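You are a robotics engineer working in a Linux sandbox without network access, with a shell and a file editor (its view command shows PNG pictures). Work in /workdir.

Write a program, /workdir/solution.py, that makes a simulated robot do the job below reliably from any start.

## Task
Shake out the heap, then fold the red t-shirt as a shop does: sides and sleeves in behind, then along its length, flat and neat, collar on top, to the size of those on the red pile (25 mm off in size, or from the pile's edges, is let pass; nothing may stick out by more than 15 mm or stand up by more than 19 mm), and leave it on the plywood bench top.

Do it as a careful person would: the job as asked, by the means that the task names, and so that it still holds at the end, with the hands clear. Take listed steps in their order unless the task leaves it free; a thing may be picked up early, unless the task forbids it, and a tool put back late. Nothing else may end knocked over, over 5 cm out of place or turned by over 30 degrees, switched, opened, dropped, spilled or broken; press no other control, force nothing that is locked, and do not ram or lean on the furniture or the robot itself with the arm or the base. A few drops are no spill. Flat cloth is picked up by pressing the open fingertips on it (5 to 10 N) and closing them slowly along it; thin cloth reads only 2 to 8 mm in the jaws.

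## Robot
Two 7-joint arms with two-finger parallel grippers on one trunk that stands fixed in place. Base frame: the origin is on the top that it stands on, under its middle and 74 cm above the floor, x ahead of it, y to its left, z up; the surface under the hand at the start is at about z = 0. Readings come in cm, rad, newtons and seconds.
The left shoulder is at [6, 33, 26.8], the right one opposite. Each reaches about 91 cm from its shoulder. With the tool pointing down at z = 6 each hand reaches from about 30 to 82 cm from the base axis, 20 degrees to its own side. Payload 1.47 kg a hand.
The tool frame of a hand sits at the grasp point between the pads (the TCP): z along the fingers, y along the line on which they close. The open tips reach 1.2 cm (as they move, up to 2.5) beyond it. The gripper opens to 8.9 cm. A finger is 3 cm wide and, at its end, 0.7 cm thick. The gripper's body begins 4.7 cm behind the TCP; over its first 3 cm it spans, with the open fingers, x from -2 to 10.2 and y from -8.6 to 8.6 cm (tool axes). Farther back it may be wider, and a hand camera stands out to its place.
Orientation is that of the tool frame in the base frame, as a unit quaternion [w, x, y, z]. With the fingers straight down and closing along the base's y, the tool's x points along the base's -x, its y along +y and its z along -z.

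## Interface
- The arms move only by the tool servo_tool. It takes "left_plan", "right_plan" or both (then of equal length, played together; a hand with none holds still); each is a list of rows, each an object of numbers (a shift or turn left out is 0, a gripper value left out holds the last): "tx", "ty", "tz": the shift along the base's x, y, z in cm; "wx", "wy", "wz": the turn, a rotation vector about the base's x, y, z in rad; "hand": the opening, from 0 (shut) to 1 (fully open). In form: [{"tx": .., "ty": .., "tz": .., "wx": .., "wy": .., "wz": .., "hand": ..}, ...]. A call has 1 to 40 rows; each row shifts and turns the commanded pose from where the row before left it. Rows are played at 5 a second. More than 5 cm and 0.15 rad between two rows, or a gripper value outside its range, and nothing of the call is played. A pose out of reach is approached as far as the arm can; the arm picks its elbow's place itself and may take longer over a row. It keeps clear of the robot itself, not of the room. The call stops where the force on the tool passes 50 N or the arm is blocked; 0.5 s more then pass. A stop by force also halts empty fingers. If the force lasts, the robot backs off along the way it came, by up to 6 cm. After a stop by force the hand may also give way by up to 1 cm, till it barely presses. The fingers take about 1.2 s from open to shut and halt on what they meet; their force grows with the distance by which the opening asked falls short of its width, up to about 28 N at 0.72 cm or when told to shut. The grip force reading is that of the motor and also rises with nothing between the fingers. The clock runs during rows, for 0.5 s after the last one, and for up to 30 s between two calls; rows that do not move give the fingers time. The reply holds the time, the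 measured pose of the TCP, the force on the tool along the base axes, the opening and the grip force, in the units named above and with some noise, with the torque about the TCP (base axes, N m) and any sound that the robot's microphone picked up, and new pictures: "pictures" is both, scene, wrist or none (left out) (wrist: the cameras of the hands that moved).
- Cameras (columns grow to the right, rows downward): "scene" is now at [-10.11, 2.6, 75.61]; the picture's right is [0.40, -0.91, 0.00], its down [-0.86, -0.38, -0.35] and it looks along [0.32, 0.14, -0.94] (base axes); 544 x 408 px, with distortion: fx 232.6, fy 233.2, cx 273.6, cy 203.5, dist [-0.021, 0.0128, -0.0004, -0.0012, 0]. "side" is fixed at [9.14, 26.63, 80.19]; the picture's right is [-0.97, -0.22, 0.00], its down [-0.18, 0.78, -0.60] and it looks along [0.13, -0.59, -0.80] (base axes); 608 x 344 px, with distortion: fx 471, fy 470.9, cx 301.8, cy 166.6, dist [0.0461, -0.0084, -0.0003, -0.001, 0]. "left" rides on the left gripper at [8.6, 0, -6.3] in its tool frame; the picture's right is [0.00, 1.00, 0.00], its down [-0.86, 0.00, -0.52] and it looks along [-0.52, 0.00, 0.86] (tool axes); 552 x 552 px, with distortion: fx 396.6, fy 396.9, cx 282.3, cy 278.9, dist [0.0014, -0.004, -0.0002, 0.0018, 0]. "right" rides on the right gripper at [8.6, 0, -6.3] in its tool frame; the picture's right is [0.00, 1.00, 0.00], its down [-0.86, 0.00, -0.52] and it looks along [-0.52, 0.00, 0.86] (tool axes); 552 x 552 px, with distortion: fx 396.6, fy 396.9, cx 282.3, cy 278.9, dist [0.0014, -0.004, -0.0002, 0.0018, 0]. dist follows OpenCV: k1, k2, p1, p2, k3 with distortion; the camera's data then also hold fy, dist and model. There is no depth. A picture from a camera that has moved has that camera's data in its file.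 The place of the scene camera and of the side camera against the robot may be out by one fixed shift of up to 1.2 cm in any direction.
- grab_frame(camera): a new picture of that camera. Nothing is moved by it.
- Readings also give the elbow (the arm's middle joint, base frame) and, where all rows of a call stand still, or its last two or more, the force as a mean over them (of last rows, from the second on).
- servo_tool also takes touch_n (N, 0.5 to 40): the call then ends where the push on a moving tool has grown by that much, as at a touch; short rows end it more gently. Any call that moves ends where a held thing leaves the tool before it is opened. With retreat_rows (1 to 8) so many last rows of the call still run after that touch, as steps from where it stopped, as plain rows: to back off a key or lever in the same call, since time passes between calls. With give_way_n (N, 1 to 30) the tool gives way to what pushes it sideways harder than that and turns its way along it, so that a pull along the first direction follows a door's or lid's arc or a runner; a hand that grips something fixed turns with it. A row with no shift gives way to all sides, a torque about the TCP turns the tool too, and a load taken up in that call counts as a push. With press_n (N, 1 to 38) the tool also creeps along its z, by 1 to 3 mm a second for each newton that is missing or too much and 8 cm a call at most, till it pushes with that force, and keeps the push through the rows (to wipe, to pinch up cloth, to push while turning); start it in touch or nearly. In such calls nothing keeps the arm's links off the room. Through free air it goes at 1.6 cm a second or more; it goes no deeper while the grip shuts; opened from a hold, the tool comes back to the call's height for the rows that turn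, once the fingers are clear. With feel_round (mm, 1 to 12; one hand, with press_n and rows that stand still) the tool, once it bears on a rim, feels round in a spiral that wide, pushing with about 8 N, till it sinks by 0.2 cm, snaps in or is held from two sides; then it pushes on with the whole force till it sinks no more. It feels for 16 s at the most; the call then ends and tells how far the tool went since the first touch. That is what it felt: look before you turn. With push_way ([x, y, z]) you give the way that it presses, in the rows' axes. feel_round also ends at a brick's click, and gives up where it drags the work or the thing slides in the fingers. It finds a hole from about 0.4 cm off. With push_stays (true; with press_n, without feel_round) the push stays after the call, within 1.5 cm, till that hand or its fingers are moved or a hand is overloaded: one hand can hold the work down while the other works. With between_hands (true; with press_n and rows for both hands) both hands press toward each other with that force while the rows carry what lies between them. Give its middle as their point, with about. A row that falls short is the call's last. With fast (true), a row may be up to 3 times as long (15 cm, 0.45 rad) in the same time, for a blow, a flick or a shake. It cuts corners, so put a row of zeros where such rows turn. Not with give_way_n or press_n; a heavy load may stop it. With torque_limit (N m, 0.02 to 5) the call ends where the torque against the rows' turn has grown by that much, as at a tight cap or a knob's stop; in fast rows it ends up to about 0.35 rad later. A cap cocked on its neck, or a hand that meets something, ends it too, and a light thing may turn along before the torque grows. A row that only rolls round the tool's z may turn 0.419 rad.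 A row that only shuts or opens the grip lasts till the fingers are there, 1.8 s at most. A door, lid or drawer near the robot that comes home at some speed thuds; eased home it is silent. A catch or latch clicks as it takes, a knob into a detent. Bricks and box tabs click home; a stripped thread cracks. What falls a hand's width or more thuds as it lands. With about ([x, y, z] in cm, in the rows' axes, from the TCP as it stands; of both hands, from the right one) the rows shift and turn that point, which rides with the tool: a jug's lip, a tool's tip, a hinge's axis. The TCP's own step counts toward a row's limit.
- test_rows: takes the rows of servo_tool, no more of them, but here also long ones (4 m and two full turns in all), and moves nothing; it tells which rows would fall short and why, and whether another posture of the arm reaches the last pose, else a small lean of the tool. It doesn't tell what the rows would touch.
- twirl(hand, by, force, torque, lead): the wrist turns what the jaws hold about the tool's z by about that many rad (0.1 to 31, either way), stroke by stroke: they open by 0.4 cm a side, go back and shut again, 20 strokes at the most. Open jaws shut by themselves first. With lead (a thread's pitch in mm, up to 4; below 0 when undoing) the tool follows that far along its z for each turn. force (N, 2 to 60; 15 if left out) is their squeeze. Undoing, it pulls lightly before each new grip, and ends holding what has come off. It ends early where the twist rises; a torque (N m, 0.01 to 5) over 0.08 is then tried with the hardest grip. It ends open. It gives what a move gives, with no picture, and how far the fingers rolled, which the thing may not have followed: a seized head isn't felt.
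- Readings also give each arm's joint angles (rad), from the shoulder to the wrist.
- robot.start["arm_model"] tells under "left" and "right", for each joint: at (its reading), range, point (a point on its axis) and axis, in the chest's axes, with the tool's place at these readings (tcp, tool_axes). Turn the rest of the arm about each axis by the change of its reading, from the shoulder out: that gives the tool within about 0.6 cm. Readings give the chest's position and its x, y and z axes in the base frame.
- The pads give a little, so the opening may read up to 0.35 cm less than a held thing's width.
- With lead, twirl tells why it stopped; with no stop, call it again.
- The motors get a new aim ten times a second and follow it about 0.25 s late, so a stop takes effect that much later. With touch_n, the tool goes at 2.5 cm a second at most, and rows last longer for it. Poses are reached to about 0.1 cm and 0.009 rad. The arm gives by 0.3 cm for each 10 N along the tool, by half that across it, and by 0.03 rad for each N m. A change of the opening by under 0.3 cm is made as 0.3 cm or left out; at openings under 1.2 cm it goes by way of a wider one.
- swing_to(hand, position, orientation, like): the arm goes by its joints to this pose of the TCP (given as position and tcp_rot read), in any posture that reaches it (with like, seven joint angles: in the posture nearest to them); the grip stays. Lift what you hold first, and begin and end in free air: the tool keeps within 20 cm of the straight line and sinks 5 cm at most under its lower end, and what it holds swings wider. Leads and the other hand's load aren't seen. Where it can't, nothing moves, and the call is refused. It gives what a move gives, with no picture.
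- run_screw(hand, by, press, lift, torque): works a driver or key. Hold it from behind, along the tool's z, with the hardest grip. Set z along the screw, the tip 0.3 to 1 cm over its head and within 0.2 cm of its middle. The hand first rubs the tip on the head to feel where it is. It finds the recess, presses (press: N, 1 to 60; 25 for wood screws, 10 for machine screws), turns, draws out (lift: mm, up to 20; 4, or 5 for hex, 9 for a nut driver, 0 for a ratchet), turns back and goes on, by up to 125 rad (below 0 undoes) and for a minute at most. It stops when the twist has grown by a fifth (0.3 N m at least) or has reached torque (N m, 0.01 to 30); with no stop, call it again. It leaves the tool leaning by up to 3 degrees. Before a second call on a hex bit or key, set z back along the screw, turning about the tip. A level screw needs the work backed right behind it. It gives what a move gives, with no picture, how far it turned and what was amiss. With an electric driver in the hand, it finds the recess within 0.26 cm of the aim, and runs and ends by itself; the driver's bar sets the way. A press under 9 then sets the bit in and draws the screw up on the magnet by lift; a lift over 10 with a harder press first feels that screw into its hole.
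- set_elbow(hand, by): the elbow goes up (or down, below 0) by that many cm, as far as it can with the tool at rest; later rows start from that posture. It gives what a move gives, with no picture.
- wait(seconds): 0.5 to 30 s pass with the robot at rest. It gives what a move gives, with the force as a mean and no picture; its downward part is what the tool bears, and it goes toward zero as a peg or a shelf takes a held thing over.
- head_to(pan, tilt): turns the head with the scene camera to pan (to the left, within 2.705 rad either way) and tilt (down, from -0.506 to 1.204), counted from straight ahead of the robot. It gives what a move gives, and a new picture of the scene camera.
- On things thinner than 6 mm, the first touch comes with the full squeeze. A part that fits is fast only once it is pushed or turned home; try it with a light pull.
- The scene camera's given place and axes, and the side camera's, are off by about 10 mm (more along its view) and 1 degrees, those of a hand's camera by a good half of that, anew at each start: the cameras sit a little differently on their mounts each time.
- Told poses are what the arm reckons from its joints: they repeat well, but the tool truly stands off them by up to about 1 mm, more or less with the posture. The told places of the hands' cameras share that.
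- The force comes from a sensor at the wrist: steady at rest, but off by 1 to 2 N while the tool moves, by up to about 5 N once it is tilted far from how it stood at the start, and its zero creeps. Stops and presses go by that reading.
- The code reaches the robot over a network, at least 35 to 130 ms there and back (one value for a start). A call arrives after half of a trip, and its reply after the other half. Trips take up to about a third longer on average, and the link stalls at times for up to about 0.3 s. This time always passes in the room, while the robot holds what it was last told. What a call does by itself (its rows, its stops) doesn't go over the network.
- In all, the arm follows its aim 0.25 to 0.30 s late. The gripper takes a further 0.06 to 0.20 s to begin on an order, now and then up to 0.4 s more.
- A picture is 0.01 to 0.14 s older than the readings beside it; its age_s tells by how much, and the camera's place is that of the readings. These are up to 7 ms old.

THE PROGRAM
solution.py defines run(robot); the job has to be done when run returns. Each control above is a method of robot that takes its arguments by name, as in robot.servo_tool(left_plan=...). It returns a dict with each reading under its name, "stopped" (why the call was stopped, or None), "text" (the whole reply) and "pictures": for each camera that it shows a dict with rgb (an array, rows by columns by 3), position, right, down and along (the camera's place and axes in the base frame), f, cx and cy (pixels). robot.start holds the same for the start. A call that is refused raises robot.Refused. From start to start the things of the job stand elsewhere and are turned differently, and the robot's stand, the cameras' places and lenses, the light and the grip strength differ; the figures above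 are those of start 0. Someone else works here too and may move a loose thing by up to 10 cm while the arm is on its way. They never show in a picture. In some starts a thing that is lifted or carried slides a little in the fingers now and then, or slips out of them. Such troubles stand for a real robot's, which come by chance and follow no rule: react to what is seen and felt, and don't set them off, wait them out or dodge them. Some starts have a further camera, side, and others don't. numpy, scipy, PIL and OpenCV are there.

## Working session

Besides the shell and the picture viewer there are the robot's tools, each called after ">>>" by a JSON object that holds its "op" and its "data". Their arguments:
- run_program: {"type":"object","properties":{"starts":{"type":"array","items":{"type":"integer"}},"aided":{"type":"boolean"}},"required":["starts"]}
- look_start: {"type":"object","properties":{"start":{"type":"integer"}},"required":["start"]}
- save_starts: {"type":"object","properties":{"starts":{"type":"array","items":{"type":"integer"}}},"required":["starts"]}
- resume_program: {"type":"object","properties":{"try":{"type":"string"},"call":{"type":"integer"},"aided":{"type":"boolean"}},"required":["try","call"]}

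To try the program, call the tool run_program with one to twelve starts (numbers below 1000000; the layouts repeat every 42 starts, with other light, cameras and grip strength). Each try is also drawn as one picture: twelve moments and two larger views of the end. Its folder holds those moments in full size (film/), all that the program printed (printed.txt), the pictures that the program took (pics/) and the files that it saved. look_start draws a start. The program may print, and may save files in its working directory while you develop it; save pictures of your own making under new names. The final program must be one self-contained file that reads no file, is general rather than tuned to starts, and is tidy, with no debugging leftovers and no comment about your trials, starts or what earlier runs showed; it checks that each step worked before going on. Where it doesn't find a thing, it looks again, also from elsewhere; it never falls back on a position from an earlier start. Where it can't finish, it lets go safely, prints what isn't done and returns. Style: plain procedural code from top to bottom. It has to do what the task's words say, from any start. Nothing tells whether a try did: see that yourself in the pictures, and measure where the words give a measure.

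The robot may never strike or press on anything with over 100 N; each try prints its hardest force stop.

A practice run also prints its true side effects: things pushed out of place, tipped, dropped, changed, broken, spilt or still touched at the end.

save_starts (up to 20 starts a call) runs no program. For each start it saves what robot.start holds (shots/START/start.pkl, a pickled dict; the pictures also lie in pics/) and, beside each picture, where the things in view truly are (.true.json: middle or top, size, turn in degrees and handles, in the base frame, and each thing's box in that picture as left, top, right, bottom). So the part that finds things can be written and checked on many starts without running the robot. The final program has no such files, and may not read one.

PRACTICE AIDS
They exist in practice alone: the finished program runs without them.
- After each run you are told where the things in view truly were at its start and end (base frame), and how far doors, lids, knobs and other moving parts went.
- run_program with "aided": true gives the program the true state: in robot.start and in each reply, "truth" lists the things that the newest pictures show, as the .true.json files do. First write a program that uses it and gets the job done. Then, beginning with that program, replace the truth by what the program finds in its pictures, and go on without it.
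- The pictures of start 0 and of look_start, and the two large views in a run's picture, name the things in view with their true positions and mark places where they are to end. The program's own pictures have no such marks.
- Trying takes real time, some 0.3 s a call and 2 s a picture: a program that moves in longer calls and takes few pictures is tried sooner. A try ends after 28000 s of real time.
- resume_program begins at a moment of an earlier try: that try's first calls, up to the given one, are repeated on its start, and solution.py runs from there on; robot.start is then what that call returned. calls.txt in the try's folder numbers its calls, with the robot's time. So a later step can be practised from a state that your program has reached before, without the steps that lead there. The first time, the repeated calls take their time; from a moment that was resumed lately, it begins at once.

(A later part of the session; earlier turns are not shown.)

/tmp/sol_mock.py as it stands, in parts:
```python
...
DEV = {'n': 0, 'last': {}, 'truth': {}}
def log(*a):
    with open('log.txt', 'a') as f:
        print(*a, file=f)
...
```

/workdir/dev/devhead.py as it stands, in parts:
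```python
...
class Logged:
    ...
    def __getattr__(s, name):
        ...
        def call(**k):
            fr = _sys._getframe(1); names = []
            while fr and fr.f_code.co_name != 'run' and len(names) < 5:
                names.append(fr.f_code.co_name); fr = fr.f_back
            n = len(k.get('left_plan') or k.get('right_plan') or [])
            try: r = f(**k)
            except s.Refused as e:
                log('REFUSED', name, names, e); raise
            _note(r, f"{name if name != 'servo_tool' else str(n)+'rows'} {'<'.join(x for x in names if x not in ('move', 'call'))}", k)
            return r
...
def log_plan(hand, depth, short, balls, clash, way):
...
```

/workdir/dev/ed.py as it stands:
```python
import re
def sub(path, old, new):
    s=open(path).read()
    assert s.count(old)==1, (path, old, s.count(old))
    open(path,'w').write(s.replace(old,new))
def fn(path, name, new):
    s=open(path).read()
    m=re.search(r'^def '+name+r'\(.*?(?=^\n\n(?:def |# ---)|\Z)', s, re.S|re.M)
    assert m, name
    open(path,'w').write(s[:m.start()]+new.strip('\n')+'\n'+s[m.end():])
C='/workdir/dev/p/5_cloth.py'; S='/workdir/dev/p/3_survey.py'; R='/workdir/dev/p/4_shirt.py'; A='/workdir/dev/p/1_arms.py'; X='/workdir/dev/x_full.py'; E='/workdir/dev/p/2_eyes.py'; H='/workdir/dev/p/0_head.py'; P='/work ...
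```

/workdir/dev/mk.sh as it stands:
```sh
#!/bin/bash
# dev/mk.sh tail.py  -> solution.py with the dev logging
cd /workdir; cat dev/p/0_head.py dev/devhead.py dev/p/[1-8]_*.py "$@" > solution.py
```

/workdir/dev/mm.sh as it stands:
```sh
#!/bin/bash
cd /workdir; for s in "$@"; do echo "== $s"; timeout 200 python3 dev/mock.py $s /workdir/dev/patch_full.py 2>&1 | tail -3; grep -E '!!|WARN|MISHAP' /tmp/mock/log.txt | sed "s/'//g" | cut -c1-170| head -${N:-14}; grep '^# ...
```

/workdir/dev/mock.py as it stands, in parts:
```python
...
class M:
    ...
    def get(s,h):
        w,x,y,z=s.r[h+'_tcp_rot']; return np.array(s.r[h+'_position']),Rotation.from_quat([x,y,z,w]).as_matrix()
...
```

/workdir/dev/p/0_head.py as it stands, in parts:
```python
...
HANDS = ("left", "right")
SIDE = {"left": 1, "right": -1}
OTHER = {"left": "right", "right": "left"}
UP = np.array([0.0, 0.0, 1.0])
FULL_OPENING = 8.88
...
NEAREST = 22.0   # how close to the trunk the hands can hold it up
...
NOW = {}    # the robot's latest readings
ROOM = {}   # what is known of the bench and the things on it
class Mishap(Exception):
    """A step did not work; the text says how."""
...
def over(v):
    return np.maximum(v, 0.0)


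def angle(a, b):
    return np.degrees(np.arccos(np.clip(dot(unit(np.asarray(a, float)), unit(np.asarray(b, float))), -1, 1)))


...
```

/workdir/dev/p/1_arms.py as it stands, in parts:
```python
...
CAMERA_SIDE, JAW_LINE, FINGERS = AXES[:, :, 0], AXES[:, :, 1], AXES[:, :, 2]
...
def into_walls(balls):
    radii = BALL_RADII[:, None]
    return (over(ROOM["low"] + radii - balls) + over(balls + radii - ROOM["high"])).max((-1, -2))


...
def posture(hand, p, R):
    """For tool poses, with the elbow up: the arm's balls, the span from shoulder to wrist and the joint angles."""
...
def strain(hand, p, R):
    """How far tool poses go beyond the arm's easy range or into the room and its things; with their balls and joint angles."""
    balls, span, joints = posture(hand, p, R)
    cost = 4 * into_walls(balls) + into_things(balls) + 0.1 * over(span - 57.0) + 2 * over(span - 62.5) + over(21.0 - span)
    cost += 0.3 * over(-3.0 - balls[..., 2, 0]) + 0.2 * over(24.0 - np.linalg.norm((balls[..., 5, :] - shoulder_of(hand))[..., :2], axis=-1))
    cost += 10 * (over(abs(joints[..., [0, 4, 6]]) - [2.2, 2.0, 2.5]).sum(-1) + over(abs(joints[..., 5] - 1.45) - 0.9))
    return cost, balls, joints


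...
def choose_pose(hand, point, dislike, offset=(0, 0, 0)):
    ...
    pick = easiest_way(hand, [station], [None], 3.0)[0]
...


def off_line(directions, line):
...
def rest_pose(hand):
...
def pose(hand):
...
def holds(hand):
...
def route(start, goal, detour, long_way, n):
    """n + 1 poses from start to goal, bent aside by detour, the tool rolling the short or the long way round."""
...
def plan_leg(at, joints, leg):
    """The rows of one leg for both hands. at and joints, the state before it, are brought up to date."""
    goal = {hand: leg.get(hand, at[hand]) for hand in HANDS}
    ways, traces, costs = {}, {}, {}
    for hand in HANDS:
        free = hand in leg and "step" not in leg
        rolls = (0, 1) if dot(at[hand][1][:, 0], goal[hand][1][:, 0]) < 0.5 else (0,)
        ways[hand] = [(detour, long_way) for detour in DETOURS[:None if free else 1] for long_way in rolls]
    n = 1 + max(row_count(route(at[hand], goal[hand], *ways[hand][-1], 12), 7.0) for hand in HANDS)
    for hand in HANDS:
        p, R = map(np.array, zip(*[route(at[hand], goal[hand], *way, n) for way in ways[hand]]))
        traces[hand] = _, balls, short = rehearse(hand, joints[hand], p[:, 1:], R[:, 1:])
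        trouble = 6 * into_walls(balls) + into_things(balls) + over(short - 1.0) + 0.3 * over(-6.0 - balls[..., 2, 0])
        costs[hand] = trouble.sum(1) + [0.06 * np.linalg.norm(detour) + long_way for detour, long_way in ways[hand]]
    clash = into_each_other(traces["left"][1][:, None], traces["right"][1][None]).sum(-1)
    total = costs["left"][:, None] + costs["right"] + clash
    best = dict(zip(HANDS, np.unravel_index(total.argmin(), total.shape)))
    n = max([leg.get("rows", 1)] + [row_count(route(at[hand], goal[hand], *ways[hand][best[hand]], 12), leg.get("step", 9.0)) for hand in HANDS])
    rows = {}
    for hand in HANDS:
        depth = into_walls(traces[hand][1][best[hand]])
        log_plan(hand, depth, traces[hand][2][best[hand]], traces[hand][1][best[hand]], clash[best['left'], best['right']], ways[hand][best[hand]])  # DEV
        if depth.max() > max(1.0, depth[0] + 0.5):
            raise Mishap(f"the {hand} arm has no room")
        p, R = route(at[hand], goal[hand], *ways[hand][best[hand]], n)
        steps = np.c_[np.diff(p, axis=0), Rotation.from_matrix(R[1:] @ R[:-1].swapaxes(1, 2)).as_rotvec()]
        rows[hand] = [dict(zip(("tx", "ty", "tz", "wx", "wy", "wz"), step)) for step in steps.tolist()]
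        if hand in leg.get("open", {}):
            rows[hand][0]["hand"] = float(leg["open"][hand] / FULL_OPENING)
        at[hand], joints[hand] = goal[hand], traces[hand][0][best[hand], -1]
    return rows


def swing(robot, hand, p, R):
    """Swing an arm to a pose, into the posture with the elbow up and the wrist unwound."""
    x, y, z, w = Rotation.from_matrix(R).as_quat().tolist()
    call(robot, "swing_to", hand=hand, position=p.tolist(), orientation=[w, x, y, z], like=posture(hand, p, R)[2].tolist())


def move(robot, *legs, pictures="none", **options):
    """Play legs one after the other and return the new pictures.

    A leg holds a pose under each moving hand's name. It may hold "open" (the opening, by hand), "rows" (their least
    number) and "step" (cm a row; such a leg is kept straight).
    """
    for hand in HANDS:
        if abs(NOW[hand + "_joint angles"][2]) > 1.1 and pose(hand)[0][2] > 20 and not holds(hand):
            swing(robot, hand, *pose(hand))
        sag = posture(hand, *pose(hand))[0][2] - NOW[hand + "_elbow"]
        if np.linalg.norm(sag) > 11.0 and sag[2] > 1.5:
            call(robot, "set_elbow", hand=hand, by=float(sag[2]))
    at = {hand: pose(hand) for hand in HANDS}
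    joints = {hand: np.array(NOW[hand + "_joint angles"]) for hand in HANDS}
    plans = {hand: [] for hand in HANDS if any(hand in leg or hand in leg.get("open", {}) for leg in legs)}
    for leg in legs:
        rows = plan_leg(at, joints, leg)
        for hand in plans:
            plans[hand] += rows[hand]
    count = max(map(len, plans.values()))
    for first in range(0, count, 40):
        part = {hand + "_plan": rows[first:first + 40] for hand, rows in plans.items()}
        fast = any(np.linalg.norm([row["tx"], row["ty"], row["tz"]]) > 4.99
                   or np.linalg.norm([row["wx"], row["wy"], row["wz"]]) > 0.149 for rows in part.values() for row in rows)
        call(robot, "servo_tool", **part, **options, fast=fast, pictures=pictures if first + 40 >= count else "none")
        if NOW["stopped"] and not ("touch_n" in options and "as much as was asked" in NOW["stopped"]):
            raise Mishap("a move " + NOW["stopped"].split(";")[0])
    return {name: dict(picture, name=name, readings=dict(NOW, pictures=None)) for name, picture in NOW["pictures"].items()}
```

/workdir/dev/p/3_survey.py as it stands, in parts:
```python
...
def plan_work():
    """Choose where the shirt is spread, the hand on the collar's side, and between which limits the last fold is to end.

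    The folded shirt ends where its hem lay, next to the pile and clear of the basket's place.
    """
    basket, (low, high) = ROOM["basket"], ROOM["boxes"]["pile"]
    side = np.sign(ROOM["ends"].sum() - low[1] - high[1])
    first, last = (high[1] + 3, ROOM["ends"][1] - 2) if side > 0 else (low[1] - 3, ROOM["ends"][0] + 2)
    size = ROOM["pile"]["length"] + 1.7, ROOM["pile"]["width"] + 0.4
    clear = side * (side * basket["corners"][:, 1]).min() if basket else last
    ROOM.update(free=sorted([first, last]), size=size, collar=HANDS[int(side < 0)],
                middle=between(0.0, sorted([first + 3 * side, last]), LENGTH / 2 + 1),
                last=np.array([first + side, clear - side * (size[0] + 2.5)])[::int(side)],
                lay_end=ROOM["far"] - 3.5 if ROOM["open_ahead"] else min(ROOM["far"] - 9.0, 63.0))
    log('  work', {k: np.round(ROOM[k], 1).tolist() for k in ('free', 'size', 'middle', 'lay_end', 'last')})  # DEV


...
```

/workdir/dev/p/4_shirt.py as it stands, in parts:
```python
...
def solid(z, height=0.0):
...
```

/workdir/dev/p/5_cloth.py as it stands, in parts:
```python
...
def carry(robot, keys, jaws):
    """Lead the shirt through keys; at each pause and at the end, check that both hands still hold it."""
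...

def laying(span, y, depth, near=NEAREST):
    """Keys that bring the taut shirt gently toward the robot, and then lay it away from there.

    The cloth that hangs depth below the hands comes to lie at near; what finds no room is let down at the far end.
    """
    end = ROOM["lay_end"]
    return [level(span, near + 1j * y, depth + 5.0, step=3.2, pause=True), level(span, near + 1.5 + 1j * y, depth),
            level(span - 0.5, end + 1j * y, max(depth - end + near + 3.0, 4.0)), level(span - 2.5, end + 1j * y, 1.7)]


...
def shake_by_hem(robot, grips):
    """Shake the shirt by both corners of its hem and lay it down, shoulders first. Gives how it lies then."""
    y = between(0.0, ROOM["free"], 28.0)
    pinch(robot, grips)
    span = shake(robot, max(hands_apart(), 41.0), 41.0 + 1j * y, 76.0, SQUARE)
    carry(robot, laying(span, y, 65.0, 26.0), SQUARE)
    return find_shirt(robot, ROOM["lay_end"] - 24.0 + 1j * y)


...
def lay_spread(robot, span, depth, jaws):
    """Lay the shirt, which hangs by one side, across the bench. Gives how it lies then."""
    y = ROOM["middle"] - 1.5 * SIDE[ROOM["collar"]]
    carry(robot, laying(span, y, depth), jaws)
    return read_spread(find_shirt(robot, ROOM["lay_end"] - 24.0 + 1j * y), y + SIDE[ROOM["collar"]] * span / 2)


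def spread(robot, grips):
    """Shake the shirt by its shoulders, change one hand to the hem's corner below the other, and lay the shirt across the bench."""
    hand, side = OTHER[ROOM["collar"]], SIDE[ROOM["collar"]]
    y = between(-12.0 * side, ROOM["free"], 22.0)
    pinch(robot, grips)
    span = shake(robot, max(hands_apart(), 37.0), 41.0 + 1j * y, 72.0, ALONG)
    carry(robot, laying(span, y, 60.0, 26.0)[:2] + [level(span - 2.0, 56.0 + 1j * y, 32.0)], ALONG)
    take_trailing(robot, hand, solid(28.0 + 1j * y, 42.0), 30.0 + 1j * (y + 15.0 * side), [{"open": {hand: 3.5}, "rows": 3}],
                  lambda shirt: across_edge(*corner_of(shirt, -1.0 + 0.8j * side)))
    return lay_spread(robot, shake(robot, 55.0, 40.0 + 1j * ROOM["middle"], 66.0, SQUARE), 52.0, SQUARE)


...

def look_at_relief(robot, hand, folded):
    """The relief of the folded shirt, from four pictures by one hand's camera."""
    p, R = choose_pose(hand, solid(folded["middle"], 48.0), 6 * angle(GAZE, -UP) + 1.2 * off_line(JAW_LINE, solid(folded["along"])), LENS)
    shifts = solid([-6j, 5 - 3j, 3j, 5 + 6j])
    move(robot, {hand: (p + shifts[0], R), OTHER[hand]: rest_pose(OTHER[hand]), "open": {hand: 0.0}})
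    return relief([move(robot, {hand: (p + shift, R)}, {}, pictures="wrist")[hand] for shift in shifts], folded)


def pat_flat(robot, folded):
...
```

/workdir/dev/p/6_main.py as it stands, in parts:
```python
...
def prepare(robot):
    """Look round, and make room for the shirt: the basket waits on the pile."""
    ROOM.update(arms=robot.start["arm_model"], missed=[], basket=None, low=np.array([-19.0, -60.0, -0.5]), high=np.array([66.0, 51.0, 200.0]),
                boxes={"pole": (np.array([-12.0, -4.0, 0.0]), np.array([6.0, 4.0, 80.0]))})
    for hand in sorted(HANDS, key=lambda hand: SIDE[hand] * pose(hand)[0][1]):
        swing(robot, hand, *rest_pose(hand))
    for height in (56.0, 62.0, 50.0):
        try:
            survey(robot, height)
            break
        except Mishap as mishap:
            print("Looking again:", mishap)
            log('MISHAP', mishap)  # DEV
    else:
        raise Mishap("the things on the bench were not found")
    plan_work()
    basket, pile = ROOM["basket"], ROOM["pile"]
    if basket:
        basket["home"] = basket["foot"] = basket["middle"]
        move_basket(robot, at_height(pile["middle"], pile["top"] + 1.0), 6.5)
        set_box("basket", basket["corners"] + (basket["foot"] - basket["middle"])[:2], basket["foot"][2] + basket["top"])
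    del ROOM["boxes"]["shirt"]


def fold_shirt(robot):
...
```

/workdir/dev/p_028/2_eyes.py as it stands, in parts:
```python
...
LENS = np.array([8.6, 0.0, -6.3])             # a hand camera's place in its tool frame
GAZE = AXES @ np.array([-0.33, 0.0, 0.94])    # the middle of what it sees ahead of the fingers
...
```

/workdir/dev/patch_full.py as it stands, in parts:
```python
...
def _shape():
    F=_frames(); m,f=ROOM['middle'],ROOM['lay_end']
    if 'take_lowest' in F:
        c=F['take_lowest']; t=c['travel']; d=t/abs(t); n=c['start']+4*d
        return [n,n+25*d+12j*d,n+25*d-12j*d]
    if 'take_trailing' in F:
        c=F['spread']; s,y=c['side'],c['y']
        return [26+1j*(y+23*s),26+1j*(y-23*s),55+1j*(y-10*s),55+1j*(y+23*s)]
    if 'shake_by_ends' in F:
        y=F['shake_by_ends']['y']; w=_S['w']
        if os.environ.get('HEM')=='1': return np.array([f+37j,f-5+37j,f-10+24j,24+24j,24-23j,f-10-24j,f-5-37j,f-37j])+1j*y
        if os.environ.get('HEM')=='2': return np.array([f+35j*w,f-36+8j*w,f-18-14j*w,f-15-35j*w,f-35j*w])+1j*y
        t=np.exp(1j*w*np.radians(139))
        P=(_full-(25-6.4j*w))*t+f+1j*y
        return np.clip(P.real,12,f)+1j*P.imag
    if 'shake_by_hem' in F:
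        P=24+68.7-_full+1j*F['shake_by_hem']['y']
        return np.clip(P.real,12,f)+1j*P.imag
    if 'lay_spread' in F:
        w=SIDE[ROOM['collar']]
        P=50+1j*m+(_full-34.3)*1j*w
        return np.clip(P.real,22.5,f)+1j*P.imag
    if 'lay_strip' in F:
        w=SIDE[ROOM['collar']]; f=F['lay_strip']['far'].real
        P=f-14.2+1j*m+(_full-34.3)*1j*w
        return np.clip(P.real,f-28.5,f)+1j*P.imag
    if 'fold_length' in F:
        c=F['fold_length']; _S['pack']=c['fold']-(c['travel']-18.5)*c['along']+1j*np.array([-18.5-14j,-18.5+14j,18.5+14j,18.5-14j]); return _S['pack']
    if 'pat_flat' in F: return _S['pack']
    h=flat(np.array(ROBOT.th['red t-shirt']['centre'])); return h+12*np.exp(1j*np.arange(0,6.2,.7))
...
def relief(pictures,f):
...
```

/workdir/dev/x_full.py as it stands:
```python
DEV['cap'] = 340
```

```bash
cd /workdir; cat > /tmp/e4.py <<'EOF'
exec(open('dev/ed.py').read())
sub(C,'def laying(span, y, depth, near=NEAREST):','def laying(span, y, depth, near=NEAREST + 4.0):')
sub(C,'laying(span, y, 65.0, 26.0)','laying(span, y, 65.0)')
sub(C,'laying(span, y, 60.0, 26.0)','laying(span, y, 60.0)')
sub(C,'carry(robot, laying(span, y, depth), jaws)','carry(robot, laying(span, y, depth, NEAREST), jaws)')
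sub(P,'''        P=(_full-(25-6.4j*w))*t+f+1j*y
        return np.clip(P.real,12,f)+1j*P.imag''','''        P=(_full-(25-6.4j*w))*t+1j*y; P+=26-P.real.min()
        return np.clip(P.real,12,f)+1j*P.imag''')
sub(P,"P=24+68.7-_full","P=26+68.7-_full")
sub(A,'''            raise Mishap(f"the {hand} arm has no room")''','''            log('  ROOMLESS', hand, np.round(at[hand][0]), np.round(goal[hand][0]), np.round(goal[hand][1][:, 2], 1), np.round(goal[hand][1][:, 0], 1), depth.round(1), np.round(traces[hand][1][best[hand]][:, 2, 0]), into_walls(posture(hand, *goal[hand])[0]).round(1))  # DEV
            raise Mishap(f"the {hand} arm has no room")''')
EOF
python3 /tmp/e4.py; export OPENBLAS_NUM_THREADS=1; dev/mk.sh dev/x_full.py; sed -i "s/'!!|WARN|MISHAP'/'!!|WARN|MISHAP|ROOMLESS'/" dev/mm.sh; (W=1 N=12 dev/mm.sh 6;  HEM=1 N=12 dev/mm.sh 37)
```

```text
== 6
Starting again: the right arm has no room
Starting again: the right arm has no room
Not done: the t-shirt is not folded as asked; the right arm has no room
#71 [    8 cpu 8.7] 169.3 14rows pinch<fold_length<fold_shirt  WARN {l clash: 2.7, r clash: 2.7} 
#73 [    9 cpu 8.9] 174.3 13rows carry<fold_length<fold_shirt  WARN {l clash: 2.2, r clash: 2.2} 
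#74 [    9 cpu 9.0] 177.5 13rows look_down<find_shirt<fold_length  WARN {l basket/12: 1.5} 
  ROOMLESS right [ 33. -33.  59.] [ 35. -21.  39.] [ 0.3 -0.1 -0.9] [ 0.9 -0.2  0.3] [0.  0.  0.  0.  0.  0.  0.  0.  0.  0.  1.2] [ -4.  -2.  -1.  -0.   0.  -0.  -1.  -3
MISHAP the right arm has no room
#75 [    9 cpu 9.1] 179.1 5rows look_down<find_shirt<shake_out  WARN {r walls: 1.2} 
#91 [   12 cpu 12.5] 226.8 14rows look_down<find_shirt<shake_by_ends  WARN {r short: 5.5} 
#115 [   15 cpu 15.6] 287.2 14rows pinch<fold_length<fold_shirt  WARN {l clash: 3.4, r clash: 3.4} 
#118 [   16 cpu 16.0] 295.6 14rows look_down<find_shirt<fold_length  WARN {l basket/12: 1.5} 
  ROOMLESS right [ 33. -33.  59.] [ 35. -21.  39.] [ 0.3 -0.1 -0.9] [ 0.9 -0.2  0.3] [0. 0. 0. 0. 0. 0. 0. 0. 0. 0. 3.] [ -4.  -3.  -1.  -0.  -0.  -1.  -2.  -4.  -6.  -9.
MISHAP the right arm has no room
#119 [   16 cpu 16.0] 297.2 5rows look_down<find_shirt<shake_out  WARN {r walls: 3.0} 
#175 [   23 cpu 23.4] 434.9 5rows tidy_up   
== 37
Starting again: the right arm has no room
The t-shirt is folded.
  ROOMLESS right [ 28. -17.  15.] [ 27. -11.  18.] [ 0.  0. -1.] [1. 0. 0.] [0.  1.  2.4] [ -9. -10. -12.] 0.0
MISHAP the right arm has no room
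#78 [   10 cpu 9.8] 190.1 14rows look_down<find_shirt<shake_out  WARN {r walls: 2.4} 
#89 [   12 cpu 12.4] 226.8 21rows draw_taut<shake_by_ends<shake_out  WARN {r short: 2.9} 
#113 [   16 cpu 15.8] 284.8 23rows carry<shake<spread  WARN {l short: 2.6} 
#128 [   17 cpu 17.7] 323.1 15rows carry<fold_length<fold_shirt  WARN {r basket/12: 3.3} 
  !! {arms: (0.5, 4)} of 19
#129 [   18 cpu 17.8] 327.5 19rows look_down<find_shirt<fold_length  WARN {r basket/12: 3.3, l clash: 3.5, r clash: 3.5} 
#130 [   18 cpu 17.9] 329.5 7rows look_at_relief<pat_flat<fold_shirt  WARN {r walls: 0.7} 
#136 [   18 cpu 18.4] 343.6 40rows pat_flat<fold_shirt  WARN {r pile/12: 1.0} 
#157 [   19 cpu 19.2] 379.7 5rows tidy_up   
```

```bash
cd /workdir; cat > /tmp/e5.py <<'EOF'
exec(open('dev/ed.py').read())
sub(A,'''    cost += 0.3 * over(-3.0 - balls[..., 2, 0]) + 0.2 * over''','''    cost += 0.3 * over(-3.0 - balls[..., 2, 0]) + over(ROOM["low"][0] + 15.0 - balls[..., 2, 0])   # the elbow, behind the robot
    cost += 0.2 * over''')
sub(A,'''log('  ROOMLESS', hand,''','''log('  ROOMLESS', _sys._getframe(2).f_code.co_name, _sys._getframe(3).f_code.co_name, hand,''')
EOF
python3 /tmp/e5.py; export OPENBLAS_NUM_THREADS=1; dev/mk.sh dev/x_full.py; (W=1 N=12 dev/mm.sh 6;  HEM=1 N=12 dev/mm.sh 37;  sed -n '/^#68 /,/^#79 /p' /tmp/mock/log.txt | grep -v "^    l\|yawed\|T \[" | sed -E 's/ F \[[^]]*\]//; s/\[ *[0-9]+ cpu [0-9.]+\] //' | cut -c1-250; grep work /tmp/mock/log.txt)
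```

```text
== 6
Starting again: the right arm has no room
Starting again: the right arm has no room
Not done: the t-shirt is not folded as asked; the right arm has no room
#71 [    8 cpu 8.5] 169.3 14rows pinch<fold_length<fold_shirt  WARN {l clash: 2.7, r clash: 2.7} 
#73 [    9 cpu 8.8] 174.3 13rows carry<fold_length<fold_shirt  WARN {l clash: 2.2, r clash: 2.2} 
#74 [    9 cpu 8.9] 177.5 13rows look_down<find_shirt<fold_length  WARN {l basket/12: 1.5} 
  ROOMLESS look_at_relief pat_flat right [ 32. -33.  60.] [ 35. -21.  39.] [ 0.3 -0.1 -0.9] [ 0.9 -0.2  0.3] [0.  0.  0.  0.  0.  0.  0.  0.  0.  0.  1.1] [ -2.  -0.   1.
MISHAP the right arm has no room
#75 [    9 cpu 8.9] 179.1 5rows look_down<find_shirt<shake_out  WARN {r walls: 1.1} 
#91 [   12 cpu 12.2] 226.8 14rows look_down<find_shirt<shake_by_ends  WARN {r short: 5.5} 
#115 [   15 cpu 15.5] 287.2 14rows pinch<fold_length<fold_shirt  WARN {l clash: 3.4, r clash: 3.4} 
#118 [   16 cpu 15.8] 295.4 13rows look_down<find_shirt<fold_length  WARN {l basket/12: 1.5} 
  ROOMLESS look_at_relief pat_flat right [ 32. -33.  60.] [ 35. -21.  39.] [ 0.3 -0.1 -0.9] [ 0.9 -0.2  0.3] [0.  0.  0.  0.  0.  0.  0.  0.  0.  0.  2.8] [ -2.  -0.   1.
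MISHAP the right arm has no room
#119 [   16 cpu 15.9] 297.0 5rows look_down<find_shirt<shake_out  WARN {r walls: 2.8} 
#174 [   23 cpu 23.6] 432.8 5rows tidy_up   
== 37
Starting again: the right arm has no room
Not done: the t-shirt is not folded as asked; the shoulders were not found
Trying again: the right arm has no room
  ROOMLESS carry fold_length right [ 28. -17.  15.] [ 27. -11.  18.] [ 0.  0. -1.] [1. 0. 0.] [0. 0. 1.] [ -8.  -9. -11.] 0.0
MISHAP the right arm has no room
#78 [   10 cpu 10.2] 189.9 14rows look_down<find_shirt<shake_out  WARN {r walls: 1.0} 
  ROOMLESS carry fold_length right [ 28. -17.  15.] [ 27. -12.  18.] [ 0.  0. -1.] [1. 0. 0.] [0.8 2.6 4.2] [-10. -12. -14.] 0.0
MISHAP the right arm has no room
#129 [   18 cpu 18.7] 324.6 17rows look_down<find_shirt<shake_out  WARN {r walls: 4.2} 
#140 [   21 cpu 21.5] 361.5 21rows draw_taut<shake_by_ends<shake_out  WARN {r short: 2.8} 
MISHAP the shoulders were not found
  ROOMLESS carry_basket move_basket right [ 35. -58.  17.] [ 31. -60.  17.] [-0. -0. -1.] [ 1.  -0.2  0. ] [0.  1.9] [-10. -11.] 0.0
MISHAP the right arm has no room
#154 [   22 cpu 22.7] 387.8 24rows move_basket<tidy_up  WARN {r walls: 1.9, r pile/12: 3.3} 
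  !! {left short: (16.7, 8)} of 9
#169 [   23 cpu 23.3] 418.4 5rows tidy_up   
#68 163.5 12rows look_down<find_shirt<lay_spread   
    r [29.1, -30.22, 59.94] w 3.5/0 q [-0.5, -0.5, 0.3, 1.4, 0.0, 2.1, 0.7] el [-3, -27, 54] off 10 tilt 13
  spread (50.6+13.6j) -90.4 fits 0.94 off 2.4 area 2085 hem [25.8+13.4j 36.6+11.8j  1.9-14.j ] length 60.9 rib 4.0 None
#69 166.1 10rows pinch<lift_by_fold<fold_sides   
    r [34.98, -48.35, 3.33] w 4.5/0 q [-0.7, 0.0, 0.1, 2.6, 0.3, 0.6, 0.7] el [11, -36, 56] off 0 tilt 13
#70 167.9 6rows pinch<lift_by_fold<fold_sides   
    r [34.98, -48.35, 3.33] w 0.4/25 q [-0.7, 0.0, 0.1, 2.6, 0.3, 0.6, 0.7] el [11, -36, 56] off 0 tilt 13
#71 172.1 18rows carry<shake<lift_by_fold   
    r [36.01, -48.34, 64.84] w 0.4/25 q [-0.8, -0.3, 0.6, 1.2, -0.6, 2.0, 1.1] el [5, -28, 56] off 5 tilt 39
#72 173.1 14rows draw_taut<shake<lift_by_fold   
    r [36.01, -49.34, 64.84] w 0.4/25 q [-0.8, -0.3, 0.5, 1.2, -0.6, 1.9, 1.1] el [5, -29, 56] off 4 tilt 39
  length 63.4 [0.0, 0.0]
#73 175.7 10rows carry<lay_strip<fold_sides   
    r [55.48, -50.83, 31.51] w 0.4/25 q [-0.7, 0.2, 0.4, 1.6, -0.1, 1.4, 1.3] el [15, -38, 55] off 1 tilt 0
#74 178.7 12rows carry<lay_strip<fold_sides   
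    r [26.1, -50.37, 4.03] w 0.4/25 q [-0.8, -0.2, -0.0, 2.8, 0.3, 0.7, 0.5] el [6, -34, 57] off 0 tilt 13
#75 181.7 12rows look_down<find_shirt<lay_strip   
    r [34.85, -38.07, 59.11] w 3.5/0 q [-0.2, -0.5, -0.1, 1.5, 0.2, 1.9, -0.7] el [-3, -32, 55] off 3 tilt 20
  measured {'middle': (41.3-20.4j), 'along': -1j, 'length': 68.3, 'width': 28.5, 'beyond': 0.2, 'collar': 0.93, 'rib': 4.0, 'creases': 5.0} taper -0.0 neck (32.2+0.1j) spreads [[-0.8, -0.6, 1.0, 1.3], [-0.1, -0.0, 0.0, 0.0], [-4.4, -0.2, 0.0, 0.0], [
  length fold right (41.2-16.5j) 33.0 12.0
#76 184.7 12rows pinch<fold_length<fold_shirt   
    r [28.43, -16.47, 3.34] w 3.6/0 q [-0.2, -0.1, 0.8, 2.8, 0.3, 0.7, 0.3] el [8, -30, 56] off 2 tilt 13
#77 186.5 6rows pinch<fold_length<fold_shirt   
    r [28.43, -16.47, 3.34] w 0.4/25 q [-0.2, -0.1, 0.8, 2.8, 0.3, 0.7, 0.3] el [8, -30, 56] off 2 tilt 13
  ROOMLESS carry fold_length right [ 28. -17.  15.] [ 27. -11.  18.] [ 0.  0. -1.] [1. 0. 0.] [0. 0. 1.] [ -8.  -9. -11.] 0.0
MISHAP the right arm has no room
#78 189.9 14rows look_down<find_shirt<shake_out  WARN {'r walls': 1.0} 
    r [34.6, -38.49, 59.14] w 3.5/0 q [-0.2, -0.5, -0.1, 1.5, 0.2, 1.9, -0.7] el [-3, -32, 55] off 3 tilt 20
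#79 193.1 13rows pinch<pick_up<shake_out   
  work {'free': [-65.0, 17.7], 'size': [38.9, 29.0], 'middle': -20.6, 'lay_end': 56.5, 'last': [5.3, 16.7]}
```

```bash
cd /workdir; cat > /tmp/e6.py <<'EOF'
exec(open('dev/ed.py').read())
s=open(A).read()
a=s.index('    rows = {}\n    for hand in HANDS:\n        depth'); b=s.index('def swing(')
s=s[:a]+'''    rows, clear = {}, n
    for hand in HANDS:
        depth = into_walls(traces[hand][1][best[hand]])
        log_plan(hand, depth, traces[hand][2][best[hand]], traces[hand][1][best[hand]], clash[best['left'], best['right']], ways[hand][best[hand]])  # DEV
        for k in np.flatnonzero((depth[1:] > 0.5) & (np.diff(depth) > 0.05)):
            clear = min(clear, k * n // len(depth))
        if clear < n: log('  ROOMLESS', _sys._getframe(2).f_code.co_name, _sys._getframe(3).f_code.co_name, hand, np.round(at[hand][0]), np.round(goal[hand][0]), depth.round(1), np.round(traces[hand][1][best[hand]][:, 2, 0]), into_walls(posture(hand, *goal[hand])[0]).round(1))  # DEV
        p, R = route(at[hand], goal[hand], *ways[hand][best[hand]], n)
        steps = np.c_[np.diff(p, axis=0), Rotation.from_matrix(R[1:] @ R[:-1].swapaxes(1, 2)).as_rotvec()]
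        rows[hand] = [dict(zip(("tx", "ty", "tz", "wx", "wy", "wz"), step)) for step in steps.tolist()]
        if hand in leg.get("open", {}):
            rows[hand][0]["hand"] = float(leg["open"][hand] / FULL_OPENING)
        at[hand], joints[hand] = goal[hand], traces[hand][0][best[hand], -1]
    return {hand: rows[hand][:clear] for hand in HANDS}, clear == n


'''+s[b:]
s=s.replace('''"""The rows of one leg for both hands. at and joints, the state before it, are brought up to date."""''','''"""The rows of one leg for both hands, as far as they keep off the walls, and whether that is all the way.

    at and joints, the state before the leg, are brought up to date.
    """''')
a=s.index('def move(')
s=s[:a]+'''def raise_elbows(robot, slack):
    """Unwind the arms, and bring back up each elbow that has strayed by more than slack."""
    for hand in HANDS:
        if abs(NOW[hand + "_joint angles"][2]) > 1.1 and pose(hand)[0][2] > 20 and not holds(hand):
            swing(robot, hand, *pose(hand))
        sag = posture(hand, *pose(hand))[0][2] - NOW[hand + "_elbow"]
        if np.linalg.norm(sag) > slack and sag[2] > 0.13 * slack:
            call(robot, "set_elbow", hand=hand, by=max(float(sag[2]), 1.0))


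def play(robot, plans, pictures, options):
    count = max(map(len, plans.values()))
    for first in range(0, count, 40):
        part = {hand + "_plan": rows[first:first + 40] for hand, rows in plans.items()}
        fast = any(np.linalg.norm([row["tx"], row["ty"], row["tz"]]) > 4.99
                   or np.linalg.norm([row["wx"], row["wy"], row["wz"]]) > 0.149 for rows in part.values() for row in rows)
        call(robot, "servo_tool", **part, **options, fast=fast, pictures=pictures if first + 40 >= count else "none")
        if NOW["stopped"] and not ("touch_n" in options and "as much as was asked" in NOW["stopped"]):
            raise Mishap("a move " + NOW["stopped"].split(";")[0])


def move(robot, *legs, pictures="none", **options):
    """Play legs one after the other and return the new pictures.

    A leg holds a pose under each moving hand's name. It may hold "open" (the opening, by hand), "rows" (their least
    number) and "step" (cm a row; such a leg is kept straight).
    """
    moving = [hand for hand in HANDS if any(hand in leg or hand in leg.get("open", {}) for leg in legs)]
    for slack in (11.0, 2.0, 2.0, 2.0):
        raise_elbows(robot, slack)
        at = {hand: pose(hand) for hand in HANDS}
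        joints = {hand: np.array(NOW[hand + "_joint angles"]) for hand in HANDS}
        plans, clear = {hand: [] for hand in moving}, True
        while legs and clear:
            rows, clear = plan_leg(at, joints, legs[0])
            plans, legs = {hand: plans[hand] + rows[hand] for hand in moving}, legs[clear:]
        play(robot, plans, pictures if clear else "none", options)
        if clear or plans[moving[0]] and NOW["stopped"]:
            return {name: dict(picture, name=name, readings=dict(NOW, pictures=None)) for name, picture in NOW["pictures"].items()}
    raise Mishap("an arm has no room")
'''
open(A,'w').write(s)
sub('dev/devhead.py',"len(names) < 5","len(names) < 7")
sub('dev/devhead.py',"not in ('move', 'call'))","not in ('move', 'call', 'play', 'raise_elbows'))")
EOF
python3 /tmp/e6.py; export OPENBLAS_NUM_THREADS=1; dev/mk.sh dev/x_full.py; (W=1 N=12 dev/mm.sh 6;  HEM=1 N=22 dev/mm.sh 37)
```

```text
== 6
  File "<string>", line 1325, in look_at_relief
  File "<string>", line 407, in move
TypeError: slice indices must be integers or None or have an __index__ method
#71 [    8 cpu 8.4] 169.3 14rows pinch<fold_length<fold_shirt  WARN {l clash: 2.7, r clash: 2.7} 
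#73 [    8 cpu 8.7] 174.3 13rows carry<fold_length<fold_shirt  WARN {l clash: 2.2, r clash: 2.2} 
#74 [    9 cpu 8.7] 177.5 13rows look_down<find_shirt<fold_length<fold_shirt  WARN {l basket/12: 1.5} 
  ROOMLESS look_at_relief pat_flat right [ 32. -33.  60.] [ 35. -21.  39.] [0.  0.  0.  0.  0.  0.  0.  0.  0.  0.  1.1] [ -2.  -0.   1.   2.   2.   1.  -0.  -2.  -4.  -7
#74 [    9 cpu 8.7] 177.5 13rows look_down<find_shirt<fold_length<fold_shirt  WARN {'l basket/12': 1.5} 
== 37
  File "<string>", line 1119, in carry
  File "<string>", line 407, in move
TypeError: slice indices must be integers or None or have an __index__ method
  ROOMLESS carry fold_length right [ 28. -17.  15.] [ 27. -11.  18.] [0. 0. 1.] [ -8.  -9. -11.] 0.0
#77 [    9 cpu 9.4] 186.5 6rows pinch<fold_length<fold_shirt   
```

```bash
cd /workdir; sed -i 's/for hand in HANDS}, clear == n/for hand in HANDS}, bool(clear == n)/' dev/p/1_arms.py; sed -i 's/cut -c1-170/cut -c1-230/' dev/mm.sh; export OPENBLAS_NUM_THREADS=1; dev/mk.sh dev/x_full.py; (W=1 N=12 dev/mm.sh 6;  HEM=1 N=22 dev/mm.sh 37)
```

```text
== 6
Starting again: an arm has no room
The t-shirt is folded.
#71 [    8 cpu 8.3] 169.3 14rows pinch<fold_length<fold_shirt  WARN {l clash: 2.7, r clash: 2.7} 
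#73 [    8 cpu 8.6] 174.3 13rows carry<fold_length<fold_shirt  WARN {l clash: 2.2, r clash: 2.2} 
#74 [    8 cpu 8.6] 177.5 13rows look_down<find_shirt<fold_length<fold_shirt  WARN {l basket/12: 1.5} 
  ROOMLESS look_at_relief pat_flat right [ 32. -33.  60.] [ 35. -21.  39.] [0.  0.  0.  0.  0.  0.  0.  0.  0.  0.  1.1] [ -2.  -0.   1.   2.   2.   1.  -0.  -2.  -4.  -7. -11.] 0.0
#75 [    8 cpu 8.7] 179.1 5rows look_at_relief<pat_flat<fold_shirt  WARN {r walls: 1.1} 
  ROOMLESS look_at_relief pat_flat right [ 45. -25.  45.] [ 35. -21.  39.] [0.  0.  0.  0.  0.  0.  0.  0.7] [ -0.   1.   1.   1.  -1.  -3.  -6. -10.] 0.0
#77 [    9 cpu 8.8] 181.8 3rows look_at_relief<pat_flat<fold_shirt  WARN {r walls: 0.7} 
  ROOMLESS look_at_relief pat_flat right [ 43. -13.  42.] [ 35. -21.  39.] [0.  0.  0.  0.  0.  0.  0.  0.7] [  2.   3.   3.   2.   1.  -2.  -6. -10.] 0.0
#78 [    9 cpu 8.8] 183.2 4rows look_at_relief<pat_flat<fold_shirt  WARN {r walls: 0.7} 
  ROOMLESS look_at_relief pat_flat right [ 41. -10.  40.] [ 35. -21.  39.] [0.  0.  0.  0.  0.  0.  0.  0.  0.7] [  2.   3.   4.   3.   2.  -0.  -3.  -7. -10.] 0.0
#79 [    9 cpu 8.8] 184.6 4rows look_at_relief<pat_flat<fold_shirt  WARN {r walls: 0.7} 
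MISHAP an arm has no room
#155 [   17 cpu 17.2] 365.3 7rows tidy_up   
== 37
The t-shirt is folded.
  ROOMLESS carry fold_length right [ 28. -17.  15.] [ 27. -11.  18.] [0. 0. 1.] [ -8.  -9. -11.] 0.0
#78 [    9 cpu 9.7] 188.3 6rows carry<fold_length<fold_shirt  WARN {r walls: 1.0} 
#80 [   10 cpu 9.8] 192.2 9rows carry<fold_length<fold_shirt  WARN {r basket/12: 3.3} 
  !! {arms: (1.5, 4)} of 18
#81 [   10 cpu 9.9] 196.4 18rows look_down<find_shirt<fold_length<fold_shirt  WARN {r basket/12: 3.3, l clash: 5.5, r clash: 5.5} 
#87 [   10 cpu 10.4] 210.8 40rows pat_flat<fold_shirt  WARN {r pile/12: 1.0} 
  ROOMLESS look_at_relief pat_flat right [27. -4.  9.] [35. -8. 39.] [0.  0.  0.  0.  0.  0.  0.  0.  0.9] [ 10.  11.  11.   8.   4.  -1.  -4.  -7. -10.] 0.0
#89 [   10 cpu 10.4] 214.6 4rows look_at_relief<pat_flat<fold_shirt  WARN {r walls: 0.9} 
#110 [   11 cpu 11.2] 249.8 5rows tidy_up   
```

```bash
cd /workdir; cat > /tmp/e7.py <<'EOF'
exec(open('dev/ed.py').read())
M='dev/p/6_main.py'
fn(C,'look_at_relief','''def look_at_relief(robot, hand, folded):
    """The relief of the folded shirt, from four pictures by one hand's camera."""
    eye = solid(folded["middle"] + 6j * SIDE[hand], 48.0)
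    p, R = choose_pose(hand, eye, 6 * angle(GAZE, -UP) + 1.2 * off_line(JAW_LINE, solid(folded["along"])), LENS)
    move(robot, {hand: (p, R), OTHER[hand]: rest_pose(OTHER[hand]), "open": {hand: 0.0}})
    shifts = np.array([[0, 0, 0], [5, 3, 0], [0, 9, 0], [5, 12, 0]]) * [1, -SIDE[hand], 1]
    return relief([move(robot, {hand: (p + shift, R)}, {}, pictures="wrist")[hand] for shift in shifts], folded)
''')
sub(S,'''    basket, (low, high) = ROOM["basket"], ROOM["boxes"]["pile"]
''','''    basket, taken = ROOM["basket"], np.r_[ROOM["boxes"]["pile"], ROOM["boxes"].get("basket", ROOM["boxes"]["pile"])]
    low, high = taken.min(0), taken.max(0)
''')
sub(M,'''    plan_work()
    basket, pile''','''    basket, pile''')
sub(M,'''    del ROOM["boxes"]["shirt"]
''','''    del ROOM["boxes"]["shirt"]
    plan_work()
''')
EOF
python3 /tmp/e7.py; export OPENBLAS_NUM_THREADS=1; dev/mk.sh dev/x_full.py; sed -i "s#/tmp/mock#'+os.environ.get('MD','/tmp/mock')+'#g" dev/mock.py; sed -i 's#/tmp/mock/log#${MD:-/tmp/mock}/log#g' dev/mm.sh; (MD=/tmp/mock1 W=-1 N=7 dev/mm.sh 5 6 11 16 23 25 37 39 > /tmp/m1.txt &  MD=/tmp/mock2 HEM=2 N=7 dev/mm.sh 0 12 17 19 22 30 33 41 > /tmp/m2.txt; wait); cat /tmp/m1.txt /tmp/m2.txt | sed -E 's/\[ *[0-9]+ cpu [0-9.]+\] //' | cut -c1-170
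```

```text
== 5
The t-shirt is folded.
#75 181.8 14rows look_down<find_shirt<fold_length<fold_shirt  WARN {l basket/12: 1.1} 
#82 197.9 40rows pat_flat<fold_shirt  WARN {r basket/12: 1.3} 
#102 232.9 5rows tidy_up   
== 6
The t-shirt is folded.
  !! {arms: (4.1, 8)} of 13
#42 98.0 13rows pinch<spread<fold_shirt  WARN {l clash: 19.8, r clash: 19.8} 
  !! {arms: (4.0, 1), left short: (0.5, 13)} of 24
#44 105.2 24rows carry<shake<spread<fold_shirt  WARN {l clash: 20.7, r clash: 20.7} 
#72 171.8 14rows pinch<fold_length<fold_shirt  WARN {l clash: 3.2, r clash: 3.2} 
#75 180.0 13rows look_down<find_shirt<fold_length<fold_shirt  WARN {l basket/12: 2.0} 
#82 196.1 40rows pat_flat<fold_shirt  WARN {r basket/12: 1.7} 
#102 231.7 7rows tidy_up   
== 11
The t-shirt is folded.
#15 29.0 13rows carry_basket<move_basket<prepare  WARN {l shirt/12: 3.3} 
#16 29.8 1rows carry_basket<move_basket<prepare  WARN {l shirt/12: 3.3} 
#17 35.0 23rows carry_basket<move_basket<prepare  WARN {l shirt/12: 1.3} 
#101 233.8 2rows tidy_up   
== 16
The t-shirt is folded.
#42 98.2 12rows pinch<spread<fold_shirt  WARN {l short: 5.3} 
#80 195.5 40rows pat_flat<fold_shirt  WARN {r pile/12: 2.0} 
  ROOMLESS look_at_relief pat_flat right [27. -6.  9.] [ 35. -11.  39.] [0. 0. 0. 0. 0. 0. 0. 0. 1.] [  7.   7.   7.   5.   3.  -0.  -4.  -7. -11.] 0.0
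#82 198.5 4rows look_at_relief<pat_flat<fold_shirt  WARN {r walls: 1.0} 
#103 233.7 5rows tidy_up   
== 23
The t-shirt is folded.
  !! {right short: (1.2, 5)} of 6
#19 37.6 6rows carry_basket<move_basket<prepare  WARN {r short: 13.0} 
  !! {arms: (5.9, 9)} of 13
#40 95.2 13rows pinch<spread<fold_shirt  WARN {l clash: 13.8, r clash: 13.8} 
  !! {arms: (1.9, 0)} of 6
#41 97.0 6rows pinch<spread<fold_shirt  WARN {l clash: 7.7, r clash: 7.7} 
  !! {arms: (2.5, 0)} of 25
#100 233.1 5rows tidy_up   
== 25
The t-shirt is folded.
#71 172.5 14rows carry<fold_length<fold_shirt  WARN {r basket/12: 1.7} 
#72 175.9 14rows look_down<find_shirt<fold_length<fold_shirt  WARN {r basket/12: 3.1, l clash: 2.3, r clash: 2.3} 
#79 191.4 40rows pat_flat<fold_shirt  WARN {r pile/12: 1.8} 
#99 225.0 5rows tidy_up   
== 37
The t-shirt is folded.
#71 172.1 15rows carry<fold_length<fold_shirt  WARN {r basket/12: 3.3} 
  !! {arms: (1.0, 4)} of 17
#72 176.1 17rows look_down<find_shirt<fold_length<fold_shirt  WARN {r basket/12: 3.3, l clash: 4.5, r clash: 4.5} 
#79 192.2 40rows pat_flat<fold_shirt  WARN {r pile/12: 1.0} 
#100 228.3 5rows tidy_up   
== 39
The t-shirt is folded.
#74 181.1 14rows look_down<find_shirt<fold_length<fold_shirt  WARN {l basket/12: 1.2, r basket/12: 1.1} 
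  ROOMLESS look_at_relief pat_flat right [ 33. -24.  59.] [ 35. -12.  39.] [0. 0. 0. 0. 0. 0. 0. 0. 0. 0. 1.] [ -4.  -2.  -0.   1.   1.   1.  -0.  -2.  -4.  -7. -11.] 0.0
#75 182.7 5rows look_at_relief<pat_flat<fold_shirt  WARN {r walls: 1.0} 
#82 197.8 40rows pat_flat<fold_shirt  WARN {r pile/12: 1.8} 
#100 228.9 6rows carry_basket<move_basket<tidy_up  WARN {r short: 7.9} 
#104 237.0 6rows tidy_up   
== 0
The t-shirt is folded.
#47 110.5 9rows carry<shake_by_hem<shake_out<fold_shirt  WARN {l pole/5: 1.2} 
#64 151.5 11rows carry<lay_spread<spread<fold_shirt  WARN {l short: 7.5} 
#121 271.7 2rows tidy_up   
== 12
The t-shirt is folded.
#44 105.8 9rows carry<shake_by_hem<shake_out<fold_shirt  WARN {l pole/5: 1.2} 
#61 146.8 11rows carry<lay_spread<spread<fold_shirt  WARN {l short: 3.9} 
#118 267.0 2rows tidy_up   
== 17
The t-shirt is folded.
#44 105.7 14rows draw_taut<shake<shake_by_hem<shake_out  WARN {r short: 3.7} 
#45 108.1 9rows carry<shake_by_hem<shake_out<fold_shirt  WARN {r short: 3.7, l pole/5: 1.2} 
#47 112.6 12rows carry<shake_by_hem<shake_out<fold_shirt  WARN {r short: 3.1} 
  !! {right short: (1.8, 13)} of 14
#48 116.0 14rows look_down<find_shirt<shake_by_hem<shake_out  WARN {r short: 6.0} 
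#88 218.8 40rows pat_flat<fold_shirt  WARN {r pile/11: 1.5} 
#106 250.2 10rows carry_basket<move_basket<tidy_up  WARN {r shirt/11: 1.1} 
#110 256.4 4rows tidy_up   
== 19
The t-shirt is folded.
#43 106.1 9rows carry<shake_by_hem<shake_out<fold_shirt  WARN {l pole/5: 1.2} 
#90 221.6 40rows pat_flat<fold_shirt  WARN {l pile/12: 1.3} 
#111 258.3 2rows tidy_up   
== 22
The t-shirt is folded.
#46 110.2 9rows carry<shake_by_hem<shake_out<fold_shirt  WARN {l pole/5: 1.2} 
#111 258.9 4rows tidy_up   
== 30
The t-shirt is folded.
#49 117.1 9rows carry<shake_by_hem<shake_out<fold_shirt  WARN {l pole/5: 1.2} 
#123 276.9 2rows tidy_up   
== 33
The t-shirt is folded.
#46 109.8 9rows carry<shake_by_hem<shake_out<fold_shirt  WARN {l pole/5: 1.2} 
#112 260.8 3rows tidy_up   
== 41
The t-shirt is folded.
#46 107.8 9rows carry<shake_by_hem<shake_out<fold_shirt  WARN {l pole/5: 1.2} 
#63 148.8 11rows carry<lay_spread<spread<fold_shirt  WARN {l short: 9.4} 
#119 265.5 2rows tidy_up   
```

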